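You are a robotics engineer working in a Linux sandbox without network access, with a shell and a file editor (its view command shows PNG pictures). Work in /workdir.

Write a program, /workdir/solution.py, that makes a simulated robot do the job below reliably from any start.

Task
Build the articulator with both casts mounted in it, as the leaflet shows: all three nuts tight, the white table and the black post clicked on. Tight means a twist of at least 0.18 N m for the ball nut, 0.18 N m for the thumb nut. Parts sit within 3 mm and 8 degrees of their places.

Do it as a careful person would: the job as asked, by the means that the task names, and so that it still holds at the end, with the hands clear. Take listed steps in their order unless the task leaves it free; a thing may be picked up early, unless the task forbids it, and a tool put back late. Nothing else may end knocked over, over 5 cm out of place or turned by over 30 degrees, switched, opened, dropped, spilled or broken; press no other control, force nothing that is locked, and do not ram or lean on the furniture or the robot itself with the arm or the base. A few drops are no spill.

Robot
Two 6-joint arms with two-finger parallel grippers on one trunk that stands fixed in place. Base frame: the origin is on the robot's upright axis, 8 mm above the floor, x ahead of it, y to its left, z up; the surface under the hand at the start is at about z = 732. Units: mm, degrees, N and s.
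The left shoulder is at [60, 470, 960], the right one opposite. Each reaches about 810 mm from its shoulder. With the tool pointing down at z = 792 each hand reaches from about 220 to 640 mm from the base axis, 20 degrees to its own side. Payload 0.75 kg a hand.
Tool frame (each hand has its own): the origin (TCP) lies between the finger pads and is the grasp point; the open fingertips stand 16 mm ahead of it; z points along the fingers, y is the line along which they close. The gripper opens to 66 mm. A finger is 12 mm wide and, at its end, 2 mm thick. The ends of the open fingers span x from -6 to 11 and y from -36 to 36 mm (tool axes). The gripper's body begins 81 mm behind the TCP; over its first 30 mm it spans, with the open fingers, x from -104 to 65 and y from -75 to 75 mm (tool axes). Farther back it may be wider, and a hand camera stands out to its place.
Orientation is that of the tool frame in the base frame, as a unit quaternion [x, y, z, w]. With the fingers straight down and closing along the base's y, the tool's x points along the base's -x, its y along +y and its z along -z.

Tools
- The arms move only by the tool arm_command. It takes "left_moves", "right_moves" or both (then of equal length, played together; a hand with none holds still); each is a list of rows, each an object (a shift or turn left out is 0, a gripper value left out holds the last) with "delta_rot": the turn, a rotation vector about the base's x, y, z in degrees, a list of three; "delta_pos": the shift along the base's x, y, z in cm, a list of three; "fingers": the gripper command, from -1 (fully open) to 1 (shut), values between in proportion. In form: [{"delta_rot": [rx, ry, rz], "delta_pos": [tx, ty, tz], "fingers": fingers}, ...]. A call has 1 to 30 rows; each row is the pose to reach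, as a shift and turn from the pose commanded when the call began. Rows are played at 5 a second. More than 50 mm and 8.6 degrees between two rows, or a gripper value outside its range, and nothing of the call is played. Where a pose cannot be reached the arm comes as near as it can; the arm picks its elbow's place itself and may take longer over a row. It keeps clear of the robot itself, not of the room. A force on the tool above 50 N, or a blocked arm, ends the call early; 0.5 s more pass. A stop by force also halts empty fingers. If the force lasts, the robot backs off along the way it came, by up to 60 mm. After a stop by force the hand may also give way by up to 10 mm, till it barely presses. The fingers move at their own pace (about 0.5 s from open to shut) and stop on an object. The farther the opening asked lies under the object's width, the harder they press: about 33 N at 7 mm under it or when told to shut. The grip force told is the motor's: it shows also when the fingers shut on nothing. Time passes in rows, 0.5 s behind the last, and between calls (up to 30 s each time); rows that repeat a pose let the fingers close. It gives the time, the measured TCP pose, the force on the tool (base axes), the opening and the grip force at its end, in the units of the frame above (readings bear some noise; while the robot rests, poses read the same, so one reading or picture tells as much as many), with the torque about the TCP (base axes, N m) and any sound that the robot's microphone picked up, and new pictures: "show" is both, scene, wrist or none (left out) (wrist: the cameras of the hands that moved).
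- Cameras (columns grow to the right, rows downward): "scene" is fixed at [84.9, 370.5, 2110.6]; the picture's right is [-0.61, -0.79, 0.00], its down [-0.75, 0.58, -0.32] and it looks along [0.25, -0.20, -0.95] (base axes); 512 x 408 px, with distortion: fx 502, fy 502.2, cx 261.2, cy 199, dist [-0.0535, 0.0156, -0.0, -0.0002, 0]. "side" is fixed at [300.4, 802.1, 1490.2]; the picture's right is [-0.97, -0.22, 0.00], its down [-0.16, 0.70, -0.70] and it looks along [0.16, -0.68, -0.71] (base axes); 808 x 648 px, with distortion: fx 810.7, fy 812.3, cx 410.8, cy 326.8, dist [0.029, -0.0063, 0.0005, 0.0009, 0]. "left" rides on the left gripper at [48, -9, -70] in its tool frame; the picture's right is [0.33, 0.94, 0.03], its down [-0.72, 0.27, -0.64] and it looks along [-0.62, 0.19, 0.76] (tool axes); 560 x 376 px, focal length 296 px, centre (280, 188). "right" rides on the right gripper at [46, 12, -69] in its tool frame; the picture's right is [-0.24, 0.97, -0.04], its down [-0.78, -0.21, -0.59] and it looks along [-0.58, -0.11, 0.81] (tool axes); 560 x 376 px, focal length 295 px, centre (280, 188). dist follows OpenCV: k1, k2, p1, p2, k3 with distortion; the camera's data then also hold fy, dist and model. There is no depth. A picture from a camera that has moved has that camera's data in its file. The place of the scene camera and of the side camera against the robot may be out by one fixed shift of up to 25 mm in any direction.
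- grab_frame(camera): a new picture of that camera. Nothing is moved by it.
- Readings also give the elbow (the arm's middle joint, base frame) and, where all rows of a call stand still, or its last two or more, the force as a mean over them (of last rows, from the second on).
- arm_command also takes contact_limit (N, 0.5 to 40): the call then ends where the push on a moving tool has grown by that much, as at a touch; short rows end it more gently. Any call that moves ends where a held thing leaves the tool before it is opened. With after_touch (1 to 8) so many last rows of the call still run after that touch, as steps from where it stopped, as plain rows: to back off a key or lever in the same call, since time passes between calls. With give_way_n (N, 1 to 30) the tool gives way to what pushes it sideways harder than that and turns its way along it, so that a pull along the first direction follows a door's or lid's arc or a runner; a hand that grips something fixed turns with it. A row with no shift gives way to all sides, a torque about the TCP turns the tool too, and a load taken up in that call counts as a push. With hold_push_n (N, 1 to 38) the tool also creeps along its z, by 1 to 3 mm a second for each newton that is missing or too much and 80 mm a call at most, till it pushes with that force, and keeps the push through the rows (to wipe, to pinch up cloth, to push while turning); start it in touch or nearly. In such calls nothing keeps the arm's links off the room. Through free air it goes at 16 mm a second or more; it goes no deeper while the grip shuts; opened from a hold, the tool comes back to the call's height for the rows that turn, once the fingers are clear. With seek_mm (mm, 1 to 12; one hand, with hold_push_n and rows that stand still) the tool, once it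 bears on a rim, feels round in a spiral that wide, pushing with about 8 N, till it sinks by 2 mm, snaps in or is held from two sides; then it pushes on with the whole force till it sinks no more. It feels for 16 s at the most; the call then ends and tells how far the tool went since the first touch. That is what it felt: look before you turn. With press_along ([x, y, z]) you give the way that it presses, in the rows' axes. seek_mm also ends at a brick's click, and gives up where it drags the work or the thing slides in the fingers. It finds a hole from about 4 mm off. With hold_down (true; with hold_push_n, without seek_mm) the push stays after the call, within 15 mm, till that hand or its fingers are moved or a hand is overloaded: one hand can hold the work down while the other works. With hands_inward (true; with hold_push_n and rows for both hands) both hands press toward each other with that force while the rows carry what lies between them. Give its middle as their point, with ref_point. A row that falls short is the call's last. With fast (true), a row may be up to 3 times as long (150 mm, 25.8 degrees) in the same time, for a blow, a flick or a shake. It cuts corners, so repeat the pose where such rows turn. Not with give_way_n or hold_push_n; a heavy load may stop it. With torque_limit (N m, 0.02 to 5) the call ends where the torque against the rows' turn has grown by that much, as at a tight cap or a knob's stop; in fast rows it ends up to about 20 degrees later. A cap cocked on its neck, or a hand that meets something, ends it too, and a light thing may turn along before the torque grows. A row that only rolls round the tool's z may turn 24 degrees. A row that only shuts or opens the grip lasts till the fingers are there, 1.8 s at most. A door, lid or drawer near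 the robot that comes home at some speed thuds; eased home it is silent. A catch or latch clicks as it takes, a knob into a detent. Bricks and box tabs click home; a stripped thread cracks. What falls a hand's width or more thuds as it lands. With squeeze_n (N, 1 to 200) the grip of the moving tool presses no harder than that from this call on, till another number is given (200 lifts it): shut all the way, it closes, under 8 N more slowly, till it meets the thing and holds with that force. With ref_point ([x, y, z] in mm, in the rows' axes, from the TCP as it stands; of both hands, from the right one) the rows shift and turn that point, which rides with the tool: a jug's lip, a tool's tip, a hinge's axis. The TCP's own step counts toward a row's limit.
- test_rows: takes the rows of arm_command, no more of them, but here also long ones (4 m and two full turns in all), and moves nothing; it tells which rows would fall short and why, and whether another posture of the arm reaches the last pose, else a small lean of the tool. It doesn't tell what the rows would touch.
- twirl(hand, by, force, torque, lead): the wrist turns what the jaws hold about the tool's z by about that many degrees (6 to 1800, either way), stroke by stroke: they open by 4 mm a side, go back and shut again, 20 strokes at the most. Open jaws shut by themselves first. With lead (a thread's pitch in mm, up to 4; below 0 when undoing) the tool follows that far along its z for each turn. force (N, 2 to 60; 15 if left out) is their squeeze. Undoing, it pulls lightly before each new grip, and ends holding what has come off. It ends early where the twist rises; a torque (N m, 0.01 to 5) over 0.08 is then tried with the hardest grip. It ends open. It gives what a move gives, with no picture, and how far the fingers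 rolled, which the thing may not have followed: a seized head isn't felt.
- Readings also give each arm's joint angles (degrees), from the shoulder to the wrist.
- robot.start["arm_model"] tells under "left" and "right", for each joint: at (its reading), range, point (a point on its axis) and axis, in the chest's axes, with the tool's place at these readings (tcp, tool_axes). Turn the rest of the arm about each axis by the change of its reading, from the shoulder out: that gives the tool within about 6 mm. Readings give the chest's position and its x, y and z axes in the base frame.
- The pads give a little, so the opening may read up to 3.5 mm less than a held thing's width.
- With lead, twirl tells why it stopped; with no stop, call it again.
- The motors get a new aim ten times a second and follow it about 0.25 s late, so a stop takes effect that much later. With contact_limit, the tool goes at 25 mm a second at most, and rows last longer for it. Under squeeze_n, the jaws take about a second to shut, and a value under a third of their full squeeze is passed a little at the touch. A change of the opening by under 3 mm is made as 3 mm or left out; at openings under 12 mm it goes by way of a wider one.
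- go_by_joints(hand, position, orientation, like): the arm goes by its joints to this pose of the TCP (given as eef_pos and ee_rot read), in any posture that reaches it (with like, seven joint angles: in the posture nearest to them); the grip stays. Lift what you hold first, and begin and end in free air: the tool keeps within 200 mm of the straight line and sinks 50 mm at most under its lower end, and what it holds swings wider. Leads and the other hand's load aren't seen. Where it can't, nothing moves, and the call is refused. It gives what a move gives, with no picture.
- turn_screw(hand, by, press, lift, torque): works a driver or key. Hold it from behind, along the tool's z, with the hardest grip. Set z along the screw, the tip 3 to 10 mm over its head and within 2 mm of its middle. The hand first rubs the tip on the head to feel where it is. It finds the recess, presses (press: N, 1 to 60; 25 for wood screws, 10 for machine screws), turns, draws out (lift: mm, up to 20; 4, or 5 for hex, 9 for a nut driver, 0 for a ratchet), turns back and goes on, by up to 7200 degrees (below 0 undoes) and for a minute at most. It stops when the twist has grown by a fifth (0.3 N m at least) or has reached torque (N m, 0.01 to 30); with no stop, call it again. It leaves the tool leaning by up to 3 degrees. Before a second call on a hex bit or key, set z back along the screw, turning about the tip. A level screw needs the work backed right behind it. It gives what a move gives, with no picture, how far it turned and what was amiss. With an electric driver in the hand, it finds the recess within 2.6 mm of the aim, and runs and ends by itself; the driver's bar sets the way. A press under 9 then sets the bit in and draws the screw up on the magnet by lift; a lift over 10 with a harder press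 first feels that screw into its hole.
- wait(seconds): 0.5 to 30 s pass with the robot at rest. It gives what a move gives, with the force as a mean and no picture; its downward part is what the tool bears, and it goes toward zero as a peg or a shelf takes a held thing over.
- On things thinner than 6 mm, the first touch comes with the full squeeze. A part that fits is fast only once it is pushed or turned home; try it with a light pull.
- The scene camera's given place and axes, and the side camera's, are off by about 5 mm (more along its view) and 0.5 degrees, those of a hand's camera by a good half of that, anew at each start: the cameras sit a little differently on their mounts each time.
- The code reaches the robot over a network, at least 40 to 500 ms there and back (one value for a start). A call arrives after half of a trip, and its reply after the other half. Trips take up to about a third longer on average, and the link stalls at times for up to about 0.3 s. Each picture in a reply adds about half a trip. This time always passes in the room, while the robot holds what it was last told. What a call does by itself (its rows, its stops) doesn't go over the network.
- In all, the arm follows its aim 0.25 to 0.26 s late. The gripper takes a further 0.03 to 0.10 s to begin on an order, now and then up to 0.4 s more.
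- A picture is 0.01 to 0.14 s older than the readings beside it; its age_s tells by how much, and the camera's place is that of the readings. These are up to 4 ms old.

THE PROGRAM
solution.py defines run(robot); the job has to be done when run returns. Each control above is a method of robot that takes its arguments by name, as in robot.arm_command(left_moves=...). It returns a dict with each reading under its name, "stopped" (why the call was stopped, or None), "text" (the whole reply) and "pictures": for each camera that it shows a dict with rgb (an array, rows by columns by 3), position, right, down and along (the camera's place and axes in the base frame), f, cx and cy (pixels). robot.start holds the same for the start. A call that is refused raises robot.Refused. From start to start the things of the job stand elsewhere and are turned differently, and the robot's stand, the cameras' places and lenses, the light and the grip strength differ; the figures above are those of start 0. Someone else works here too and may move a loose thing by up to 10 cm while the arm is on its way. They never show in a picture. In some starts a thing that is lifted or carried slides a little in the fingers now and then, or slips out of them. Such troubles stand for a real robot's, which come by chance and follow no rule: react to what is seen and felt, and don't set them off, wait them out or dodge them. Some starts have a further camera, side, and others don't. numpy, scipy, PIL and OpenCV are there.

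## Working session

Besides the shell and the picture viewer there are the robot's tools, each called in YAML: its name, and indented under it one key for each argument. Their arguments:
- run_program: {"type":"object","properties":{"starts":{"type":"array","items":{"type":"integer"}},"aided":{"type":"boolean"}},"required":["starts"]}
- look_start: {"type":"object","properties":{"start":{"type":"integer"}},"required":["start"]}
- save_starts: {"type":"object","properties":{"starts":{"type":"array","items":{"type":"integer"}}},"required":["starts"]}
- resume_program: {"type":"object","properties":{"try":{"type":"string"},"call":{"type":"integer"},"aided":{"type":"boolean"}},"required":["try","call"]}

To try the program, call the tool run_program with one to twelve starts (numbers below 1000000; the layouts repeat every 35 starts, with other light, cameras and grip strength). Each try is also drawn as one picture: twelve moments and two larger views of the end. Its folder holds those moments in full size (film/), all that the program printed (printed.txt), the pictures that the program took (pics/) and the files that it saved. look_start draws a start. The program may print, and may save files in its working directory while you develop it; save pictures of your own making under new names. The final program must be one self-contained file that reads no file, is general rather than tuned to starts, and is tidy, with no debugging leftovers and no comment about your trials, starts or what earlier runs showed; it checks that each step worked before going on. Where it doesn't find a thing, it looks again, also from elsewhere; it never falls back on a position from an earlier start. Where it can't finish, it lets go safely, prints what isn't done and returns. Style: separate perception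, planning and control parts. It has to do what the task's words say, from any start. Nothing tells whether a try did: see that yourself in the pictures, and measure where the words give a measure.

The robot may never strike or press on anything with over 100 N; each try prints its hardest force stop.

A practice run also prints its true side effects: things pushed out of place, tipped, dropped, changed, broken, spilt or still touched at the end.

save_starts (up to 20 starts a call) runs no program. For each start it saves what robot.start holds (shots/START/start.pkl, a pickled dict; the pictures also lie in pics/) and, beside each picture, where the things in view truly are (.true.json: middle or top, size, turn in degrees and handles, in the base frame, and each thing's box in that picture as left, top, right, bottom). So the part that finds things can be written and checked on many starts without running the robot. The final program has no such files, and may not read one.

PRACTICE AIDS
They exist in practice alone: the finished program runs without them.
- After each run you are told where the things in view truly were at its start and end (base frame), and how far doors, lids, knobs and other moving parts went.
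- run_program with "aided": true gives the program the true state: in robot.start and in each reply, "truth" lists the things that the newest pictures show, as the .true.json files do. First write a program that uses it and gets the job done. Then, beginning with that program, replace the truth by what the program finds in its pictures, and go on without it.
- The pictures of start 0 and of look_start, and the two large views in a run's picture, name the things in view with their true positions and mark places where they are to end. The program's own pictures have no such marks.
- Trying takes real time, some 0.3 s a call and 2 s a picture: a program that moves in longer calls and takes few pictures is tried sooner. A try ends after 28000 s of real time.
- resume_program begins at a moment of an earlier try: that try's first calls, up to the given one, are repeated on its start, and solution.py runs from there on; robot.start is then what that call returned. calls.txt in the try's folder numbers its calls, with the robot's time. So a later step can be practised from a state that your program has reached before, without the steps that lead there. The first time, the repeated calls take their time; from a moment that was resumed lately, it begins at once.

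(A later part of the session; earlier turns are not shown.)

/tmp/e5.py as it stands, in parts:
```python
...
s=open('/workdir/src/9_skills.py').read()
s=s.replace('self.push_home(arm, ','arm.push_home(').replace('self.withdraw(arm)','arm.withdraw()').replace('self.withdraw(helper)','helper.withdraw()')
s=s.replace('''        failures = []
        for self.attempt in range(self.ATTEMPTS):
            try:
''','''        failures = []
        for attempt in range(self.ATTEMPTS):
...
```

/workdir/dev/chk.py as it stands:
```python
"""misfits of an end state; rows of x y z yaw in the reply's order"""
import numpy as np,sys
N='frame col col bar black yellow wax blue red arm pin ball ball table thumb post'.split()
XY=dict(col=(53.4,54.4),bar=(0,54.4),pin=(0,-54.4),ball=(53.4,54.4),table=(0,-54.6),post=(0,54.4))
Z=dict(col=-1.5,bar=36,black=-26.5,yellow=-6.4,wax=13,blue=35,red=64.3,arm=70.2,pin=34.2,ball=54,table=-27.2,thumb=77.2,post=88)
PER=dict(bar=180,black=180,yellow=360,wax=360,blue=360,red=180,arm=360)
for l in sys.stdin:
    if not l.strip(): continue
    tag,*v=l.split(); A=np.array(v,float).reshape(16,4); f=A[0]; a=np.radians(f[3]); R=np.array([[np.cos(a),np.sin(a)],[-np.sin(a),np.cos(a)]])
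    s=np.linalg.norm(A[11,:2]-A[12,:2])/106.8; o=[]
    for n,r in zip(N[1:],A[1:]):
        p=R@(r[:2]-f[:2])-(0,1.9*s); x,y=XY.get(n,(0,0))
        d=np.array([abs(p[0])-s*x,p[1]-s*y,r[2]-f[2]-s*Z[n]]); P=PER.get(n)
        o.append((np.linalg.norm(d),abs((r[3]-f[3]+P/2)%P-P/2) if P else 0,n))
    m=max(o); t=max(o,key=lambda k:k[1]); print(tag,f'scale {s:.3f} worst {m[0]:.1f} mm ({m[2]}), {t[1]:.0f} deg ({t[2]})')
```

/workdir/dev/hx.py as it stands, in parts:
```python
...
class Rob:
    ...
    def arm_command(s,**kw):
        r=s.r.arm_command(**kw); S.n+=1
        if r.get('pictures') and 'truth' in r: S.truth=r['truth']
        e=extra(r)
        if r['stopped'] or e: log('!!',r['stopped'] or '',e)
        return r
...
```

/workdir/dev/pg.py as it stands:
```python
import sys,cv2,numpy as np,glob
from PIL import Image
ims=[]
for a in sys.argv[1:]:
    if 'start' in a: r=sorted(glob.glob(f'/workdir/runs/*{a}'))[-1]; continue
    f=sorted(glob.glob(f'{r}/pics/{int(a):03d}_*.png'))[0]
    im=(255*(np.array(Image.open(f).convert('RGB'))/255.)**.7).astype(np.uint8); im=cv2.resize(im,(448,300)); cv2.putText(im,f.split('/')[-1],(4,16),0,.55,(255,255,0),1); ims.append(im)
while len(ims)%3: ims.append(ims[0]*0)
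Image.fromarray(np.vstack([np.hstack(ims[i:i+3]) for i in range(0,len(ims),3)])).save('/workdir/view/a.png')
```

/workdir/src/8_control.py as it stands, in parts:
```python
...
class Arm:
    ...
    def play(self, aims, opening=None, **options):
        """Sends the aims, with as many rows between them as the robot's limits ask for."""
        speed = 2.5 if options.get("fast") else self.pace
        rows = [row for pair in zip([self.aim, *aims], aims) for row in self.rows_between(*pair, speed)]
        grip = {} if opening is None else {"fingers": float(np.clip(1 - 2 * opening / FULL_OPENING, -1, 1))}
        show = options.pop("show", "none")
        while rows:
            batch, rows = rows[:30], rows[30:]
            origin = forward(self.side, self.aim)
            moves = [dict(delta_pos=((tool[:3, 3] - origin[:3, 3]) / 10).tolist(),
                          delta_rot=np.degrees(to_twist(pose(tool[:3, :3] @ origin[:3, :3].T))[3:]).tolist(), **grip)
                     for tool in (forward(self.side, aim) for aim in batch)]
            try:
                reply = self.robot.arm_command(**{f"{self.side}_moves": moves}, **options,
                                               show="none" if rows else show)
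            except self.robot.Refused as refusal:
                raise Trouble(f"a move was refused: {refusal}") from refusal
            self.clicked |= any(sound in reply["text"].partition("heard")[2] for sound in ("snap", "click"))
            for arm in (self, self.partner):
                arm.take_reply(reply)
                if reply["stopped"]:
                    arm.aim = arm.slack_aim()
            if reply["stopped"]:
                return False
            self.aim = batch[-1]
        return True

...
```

```bash
cd /workdir && python dev/pg.py 071_start229 313 314 320 322 327 071_start227 161 167 176 181
```

```text
(no output)
```

View /workdir/view/a.png

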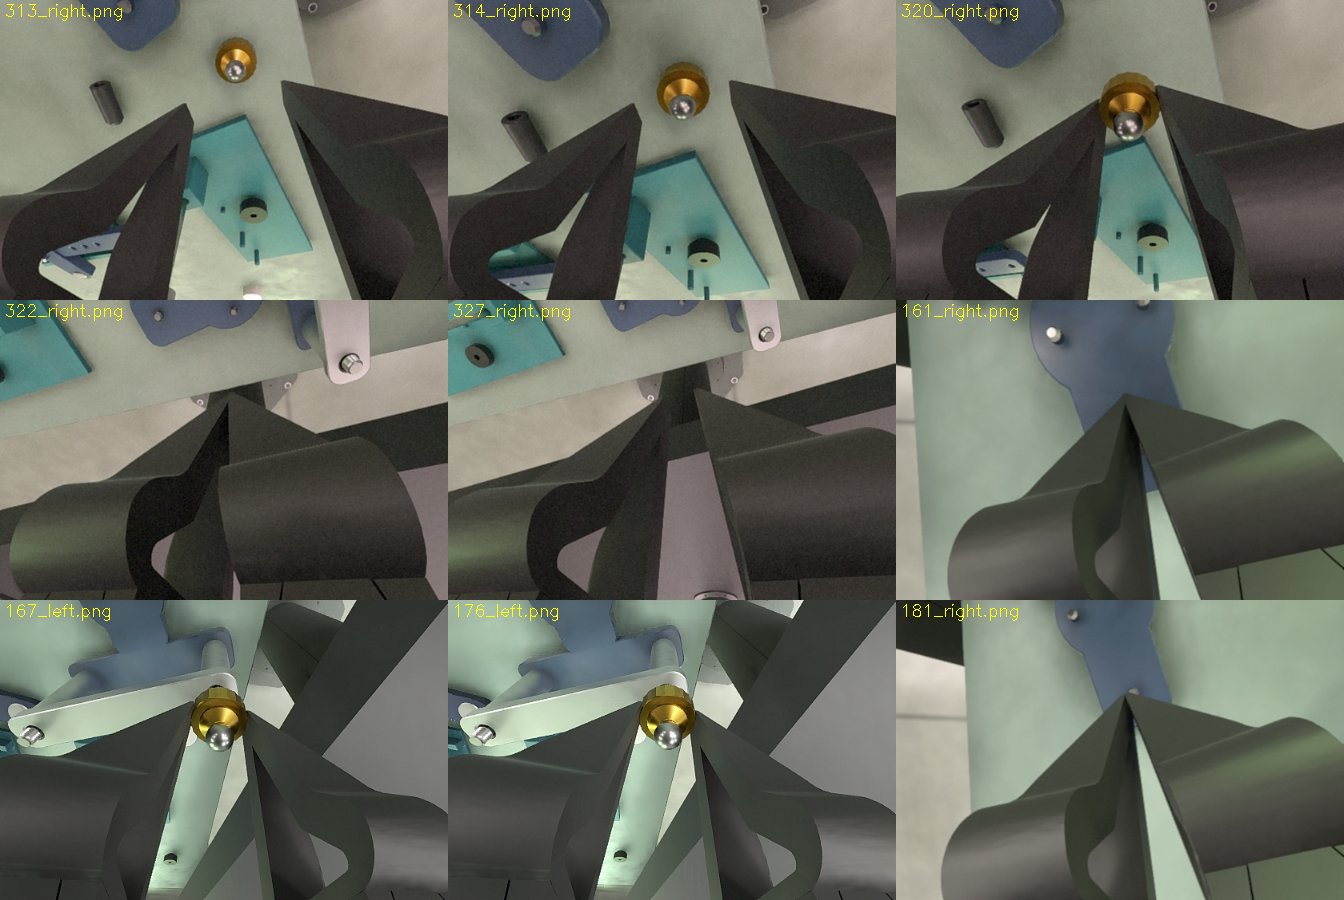

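```bash
cd /workdir && sed -n 120,152p runs/071_start227/calls.txt | tr '\n' ';' | sed 's/ arm_command//g'; for r in 049_start164 049_start165 044_start156 043_start142 043_start145 041_start126 040_start135 040_start137; do grep -h "force on the tool" runs/$r/log.txt | cut -c1-80 | sed "s/^/$r/"; done; cat > solution.py <<'E'
def run(robot):
    def show(t,s): print(t,(s['stopped'] or '')[:40],s['left_eef_pos'],s['left_ft_force'],s['right_eef_pos'],s['right_ft_force'])
    show('start',robot.start)
    for k in range(3): show('still',robot.arm_command(left_moves=[{}]*3))
    for k in range(4): show('down',robot.arm_command(left_moves=[{'delta_pos':[0,0,-.15]}]*3))
    for k in range(3): show('up',robot.arm_command(left_moves=[{'delta_pos':[0,0,.3]}]*3))
E
```

```text
120 347.5 s;121 350.4 s;122 352.3 s;123 354.2 s;124 355.3 s;125 357.3 s;126 364.1 s;127 370.6 s;128 372.4 s;129 376.9 s;130 379.0 s;131 380.2 s;132 381.4 s;133 383.0 s;134 384.1 s;135 384.9 s;136 386.6 s;137 387.9 s;138 389.1 s;139 390.3 s;140 391.9 s;141 397.9 s;142 399.2 s;143 400.4 s;144 401.6 s;145 402.9 s;146 404.0 s;147 405.0 s;148 406.2 s;149 408.1 s;150 411.8 s;151 413.6 s;152 420.6 s;049_start164 141  !! stopped in row 3 (left hand): the force on the tool changed by as much 
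049_start164 156  !! stopped in row 3 (left hand): the force on the tool changed by as much 
049_start164 171  !! stopped in row 2 (left hand): the force on the tool changed by as much 
049_start164 186  !! stopped in row 3 (left hand): the force on the tool changed by as much 
049_start164 201  !! stopped in row 2 (left hand): the force on the tool changed by as much 
049_start164 216  !! stopped in row 3 (left hand): the force on the tool changed by as much 
049_start164 231  !! stopped in row 2 (left hand): the force on the tool changed by as much 
049_start164 243  !! stopped in row 2 (left hand): the force on the tool changed by as much 
049_start164 258  !! stopped in row 3 (left hand): the force on the tool changed by as much 
049_start164 273  !! stopped in row 3 (left hand): the force on the tool changed by as much 
049_start164 287  !! stopped in row 2 (left hand): the force on the tool changed by as much 
049_start164 302  !! stopped in row 3 (left hand): the force on the tool changed by as much 
049_start164 317  !! stopped in row 3 (left hand): the force on the tool changed by as much 
049_start164 332  !! stopped in row 3 (left hand): the force on the tool changed by as much 
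049_start164 347  !! stopped in row 2 (left hand): the force on the tool changed by as much 
049_start164 360   !! stopped in row 1 (left hand): the force on the tool changed by as much
049_start164 393  !! stopped in row 1 (left hand): the force on the tool changed by as much 
049_start164 408  !! stopped in row 2 (left hand): the force on the tool changed by as much 
049_start164 423  !! stopped in row 3 (left hand): the force on the tool changed by as much 
049_start164 438  !! stopped in row 3 (left hand): the force on the tool changed by as much 
049_start164 453  !! stopped in row 3 (left hand): the force on the tool changed by as much 
049_start164 468  !! stopped in row 3 (left hand): the force on the tool changed by as much 
049_start165  99  !! stopped in row 2 (right hand): the force on the tool changed by as much
049_start165 151  !! stopped in row 2 (right hand): the force on the tool changed by as much
044_start156 529  !! stopped in row 2 (left hand): the force on the tool changed by as much 
043_start142  32  !! stopped in row 2 (right hand): the force on the tool changed by as much
043_start142 370   !! stopped in row 2 (right hand): the force on the tool changed by as muc
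043_start145  63  !! stopped in row 2 (left hand): the force on the tool changed by as much 
041_start126 105  !! stopped in row 2 (left hand): the force on the tool changed by as much 
040_start135 264  !! stopped in row 2 (left hand): the force on the tool changed by as much 
040_start135 267  !! stopped in row 2 (left hand): the force on the tool changed by as much 
040_start135 269  !! stopped in row 2 (left hand): the force on the tool changed by as much 
040_start135 274   !! stopped in row 1 (left hand): the force on the tool changed by as much
040_start135 276   !! stopped in row 2 (left hand): the force on the tool changed by as much
040_start135 280   !! stopped in row 1 (left hand): the force on the tool changed by as much
040_start135 282   !! stopped in row 2 (left hand): the force on the tool changed by as much
040_start135 286   !! stopped in row 2 (left hand): the force on the tool changed by as much
040_start135 288   !! stopped in row 2 (left hand): the force on the tool changed by as much
040_start135 292   !! stopped in row 2 (left hand): the force on the tool changed by as much
040_start135 294   !! stopped in row 2 (left hand): the force on the tool changed by as much
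040_start135 298   !! stopped in row 2 (left hand): the force on the tool changed by as much
040_start135 300   !! stopped in row 2 (left hand): the force on the tool changed by as much
040_start135 304   !! stopped in row 2 (left hand): the force on the tool changed by as much
040_start135 306   !! stopped in row 2 (left hand): the force on the tool changed by as much
040_start137 124  !! stopped in row 2 (left hand): the force on the tool changed by as much 
040_start137 128  !! stopped in row 2 (left hand): the force on the tool changed by as much 
```

resume_program:
  try: "068_start222"
  call: 146

```text
start 222: the program ran to its end; ended at 480 s after 10 calls; force stops 0; side effects: arti frame is still touched; arti ball is still touched; picture: runs/072_start222/film.png
truly, at the start (base frame, mm): articulator frame middle [302.0, -95.0, 794.0], turned -42.0 degrees; column middle [648.0, 145.0, 777.0], turned -110.0 degrees; column middle [545.0, -5.0, 777.0], turned 119.0 degrees; cross bar middle [591.0, 118.0, 766.0], turned -95.0 degrees; black mounting plate middle [430.0, -279.0, 752.0], turned -100.0 degrees; yellow mounted cast middle [355.0, -404.0, 763.0], turned 141.0 degrees; wax bite middle [330.0, -307.0, 764.0], turned -97.0 degrees; blue mounted cast middle [251.0, -222.0, 766.0], turned -14.0 degrees; red mounting plate middle [402.0, -476.0, 759.0], turned -8.0 degrees; upper arm middle [481.0, 146.0, 771.0], turned -98.0 degrees; incisal pin middle [327.0, 99.0, 808.0], turned -85.0 degrees; ball nut middle [342.0, 352.0, 758.0], turned -92.0 degrees; ball nut middle [477.0, 349.0, 758.0], turned 121.0 degrees; pin table middle [540.0, -84.0, 751.0], turned 14.0 degrees; thumb nut middle [522.0, 268.0, 752.0],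 turned 10.0 degrees; prop post middle [309.0, 165.0, 761.0], turned 78.0 degrees
truly, at the end (base frame, mm): articulator frame middle [311.0, -22.0, 794.0], turned 60.0 degrees; column middle [289.0, 51.0, 792.0], turned -70.0 degrees; column middle [237.0, -40.0, 792.0], turned 22.0 degrees; cross bar middle [263.0, 5.0, 829.0], turned -120.0 degrees; black mounting plate middle [430.0, -279.0, 752.0], turned -100.0 degrees; yellow mounted cast middle [355.0, -404.0, 763.0], turned 141.0 degrees; wax bite middle [330.0, -307.0, 764.0], turned -97.0 degrees; blue mounted cast middle [251.0, -222.0, 766.0], turned -14.0 degrees; red mounting plate middle [402.0, -476.0, 759.0], turned -8.0 degrees; upper arm middle [481.0, 146.0, 771.0], turned -98.0 degrees; incisal pin middle [327.0, 99.0, 808.0], turned -85.0 degrees; ball nut middle [237.0, -41.0, 856.0], turned -66.0 degrees; ball nut middle [477.0, 349.0, 758.0], turned 121.0 degrees; pin table middle [540.0, -84.0, 751.0], turned 14.0 degrees; thumb nut middle [522.0, 268.0, 752.0], turned 10.0 degrees; prop post middle [309.0, 165.0, 761.0], turned 78.0 degrees
start  [240.9, -26.3, 866.7] [0.8, -2.7, 3.8] [354.1, -52.7, 778.4] [3.4, 3.0, 29.0]
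still  [240.9, -26.3, 866.7] [0.6, -2.8, 3.0] [354.1, -52.7, 778.4] [3.6, 2.7, 29.0]
still  [240.9, -26.3, 866.7] [1.7, -2.8, 3.7] [354.1, -52.7, 778.4] [2.8, 3.4, 28.6]
still  [240.9, -26.3, 866.7] [1.4, -3.6, 2.6] [354.1, -52.7, 778.4] [3.4, 2.3, 28.0]
down  [240.4, -25.7, 864.8] [1.3, -1.9, 1.7] [354.1, -52.7, 778.4] [2.1, 3.6, 29.3]
down  [240.6, -26.0, 864.8] [1.3, -3.7, 3.5] [354.1, -52.7, 778.4] [3.9, 2.4, 27.8]
down  [240.4, -26.5, 862.6] [1.0, -4.0, 3.8] [354.2, -52.7, 778.4] [1.0, 2.6, 26.6]
down  [240.2, -26.6, 861.6] [2.7, -5.1, 4.3] [354.2, -52.7, 778.4] [2.3, 2.1, 27.3]
up  [240.2, -26.6, 861.6] [1.3, -4.9, 3.9] [354.2, -52.7, 778.4] [2.9, 3.2, 27.7]
up  [240.2, -26.5, 861.6] [-0.6, 0.5, 1.3] [354.2, -52.7, 778.4] [3.0, 3.7, 28.4]
up  [240.1, -26.4, 861.7] [-1.2, 1.4, -1.7] [354.2, -52.6, 778.4] [3.3, 3.6, 29.8]
```

```bash
cd /workdir && cp dev/sol.py solution.py && cmp solution.py dev/sol_068.py
```

```text
(no output)
```

```bash
cd /workdir/dev && export OPENBLAS_NUM_THREADS=1 && python chk.py <<'E'
225 367 49 790 -1 313 107 788 -7 423 106 788 12 367 107 827 179 367 51 763 -1 367 52 784 -1 368 51 803 -1 368 51 826 -2 368 50 857 177 368 51 863 -1 368 -5 825 -106 313 108 846 -35 423 106 846 -11 366 -5 762 138 368 50 869 -152 368 106 881 152
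226 383 -67 797 103 340 -133 796 17 315 -26 796 -150 328 -80 834 103 382 -68 770 103 382 -68 791 102 382 -68 811 101 382 -68 833 101 382 -68 864 -79 382 -67 870 103 437 -54 832 178 340 -133 853 5 315 -27 853 60 436 -55 769 18 382 -68 877 24 328 -80 888 -52
227(unlisted_nut_taken_at_its_column) 322 -50 786 29 248 -27 784 97 341 26 784 170 294 0 822 -151 320 -48 759 29 320 -48 780 29 320 -49 799 29 320 -49 822 29 320 -49 851 -152 320 -48 857 28 345 -97 821 -136 247 -26 841 -115 341 26 841 0 348 -96 758 4 320 -49 864 163 294 0 875 -45
228 410 -77 793 -179 358 -133 791 100 463 -131 791 -22 411 -132 828 -179 410 -79 766 -179 410 -79 786 -179 410 -79 806 -179 410 -78 827 -179 411 -78 857 -179 411 -79 862 -179 410 -26 826 -164 463 -131 846 38 358 -133 846 -75 409 -25 766 111 411 -78 869 8 411 -132 880 -153
230 327 20 787 118 302 -54 785 -95 251 42 785 13 277 -6 823 -62 325 20 760 118 325 19 780 118 325 19 800 117 325 20 822 117 325 19 852 116 325 19 858 118 374 45 821 -83 302 -54 842 178 251 41 842 -67 374 45 759 -21 325 19 865 144 276 -6 876 50
E
cd ..; ls runs/071_start227/pics | grep png | awk -F_ '$1>290 && $1<520' | sed 's/.png//' | tr '\n' ' '; echo; cd dev; (timeout 520 python tp.py 22 23 24 25 26 27 > /tmp/a.txt 2>&1 & timeout 520 python tp.py 28 29 30 31 33 > /tmp/b.txt 2>&1; wait); cat /tmp/a.txt /tmp/b.txt | awk '{print $1, ($0~/FAIL|Error/?"FAIL":"ok")}' | tr '\n' ';'; cd ..; echo; cmp solution.py dev/sol_068.py && head -22 solution.py; grep -nE "open\(|pickle|truth|imwrite|\.save\(|TODO|debug|start [0-9]|print\(" solution.py; grep -nA1 "^# ====" solution.py | grep -v "====\|^--\|-$"
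```

```text
225 scale 1.030 worst 2.0 mm (pin), 2 deg (red)
226 scale 1.020 worst 2.1 mm (pin), 2 deg (wax)
227(unlisted_nut_taken_at_its_column) scale 1.006 worst 2.8 mm (pin), 1 deg (red)
228 scale 0.983 worst 1.5 mm (red), 0 deg (col)
230 scale 1.010 worst 1.3 mm (col), 2 deg (red)
293_left 302_left 312_left 322_left 326_right 328_left 331_left 332_left 337_left 338_left 340_right 341_right 344_left 345_left 354_left 359_left 374_left 383_left 392_left 402_left 411_left 420_left 428_left 441_left 444_right 446_left 449_right 450_right 457_right 460_right 462_right 472_right 474_left 475_left 479_left 480_left 481_left 493_left 504_left 514_left 516_right 517_right 
22 ok;23 ok;24 ok;25 ok;26 ok;27 ok;28 ok;29 ok;30 ok;31 ok;33 ok;
"""Builds the dental articulator with a two-armed robot.

Geometry    rigid motions, the arms' kinematics and the shapes of the parts and the gripper
Perception  finds the parts in the hand cameras' pictures and calibrates the arms on them
Planning    picks the place to build at, and a hand and a grasp for each part
Control     moves the soft arms precisely, and grips, sets down, presses and tightens
Job         the leaflet's steps, each one checked before the next begins

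Lengths are in mm, forces in N; joint angles, yaws and leans are in degrees, twists in radians.
"""
from dataclasses import dataclass
from functools import cache
from itertools import product

import cv2
import numpy as np
from scipy.linalg import block_diag
from scipy.spatial import ConvexHull
from scipy.spatial.transform import Rotation


# ======================================================================================
2876:                print(f"Setback: {trouble}.")
2896:        print("The articulator is built.")
2898:        print(f"Giving up: {trouble}. Not done: {', '.join(step.kind.name for step in job.steps_left)}.")
2902:        print("Not done: the hands are not clear.")
23-# Geometry
465-# Perception
1429-# Planning
1999-# Control
2722-# The job
```

```bash
cd /workdir && cmp solution.py dev/sol_068.py && echo same && python dev/pg.py 071_start227 428 441 446; ls -la view/a.png; wc -l solution.py
```

```text
same
-rw-r--r-- 1 agent agent 472149 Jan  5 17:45 view/a.png
2902 solution.py
```

View /workdir/view/a.png

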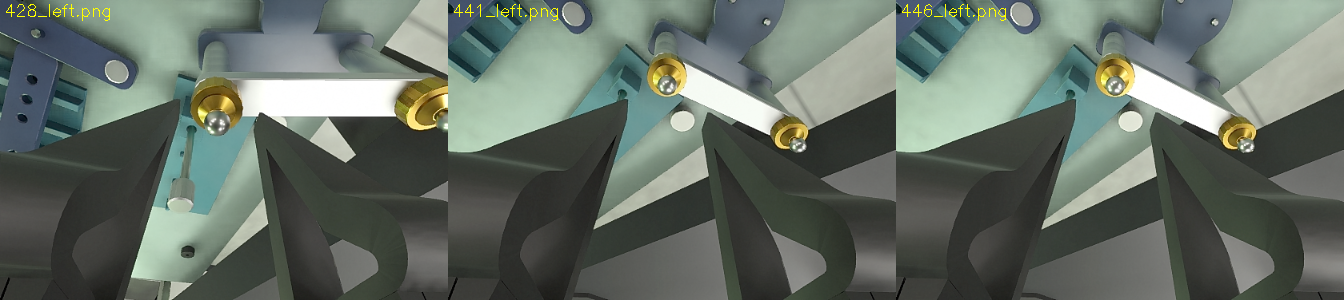

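```bash
cd /workdir && d=$(ls -d */071_start227 2>/dev/null | head -1); echo $d; ls $d; tail -40 $d/printed.txt
```

```text
runs/071_start227
calls.txt
film
film.png
pics
printed.txt
solution.py
Setback: the left arm was stopped: stopped in row 3 (right hand): the force on the tool passed its limit at 50 N (the readings are from after the stop); the commanded pose is now the measured one.
Setback: the black post has been moved.
The articulator is built.
```

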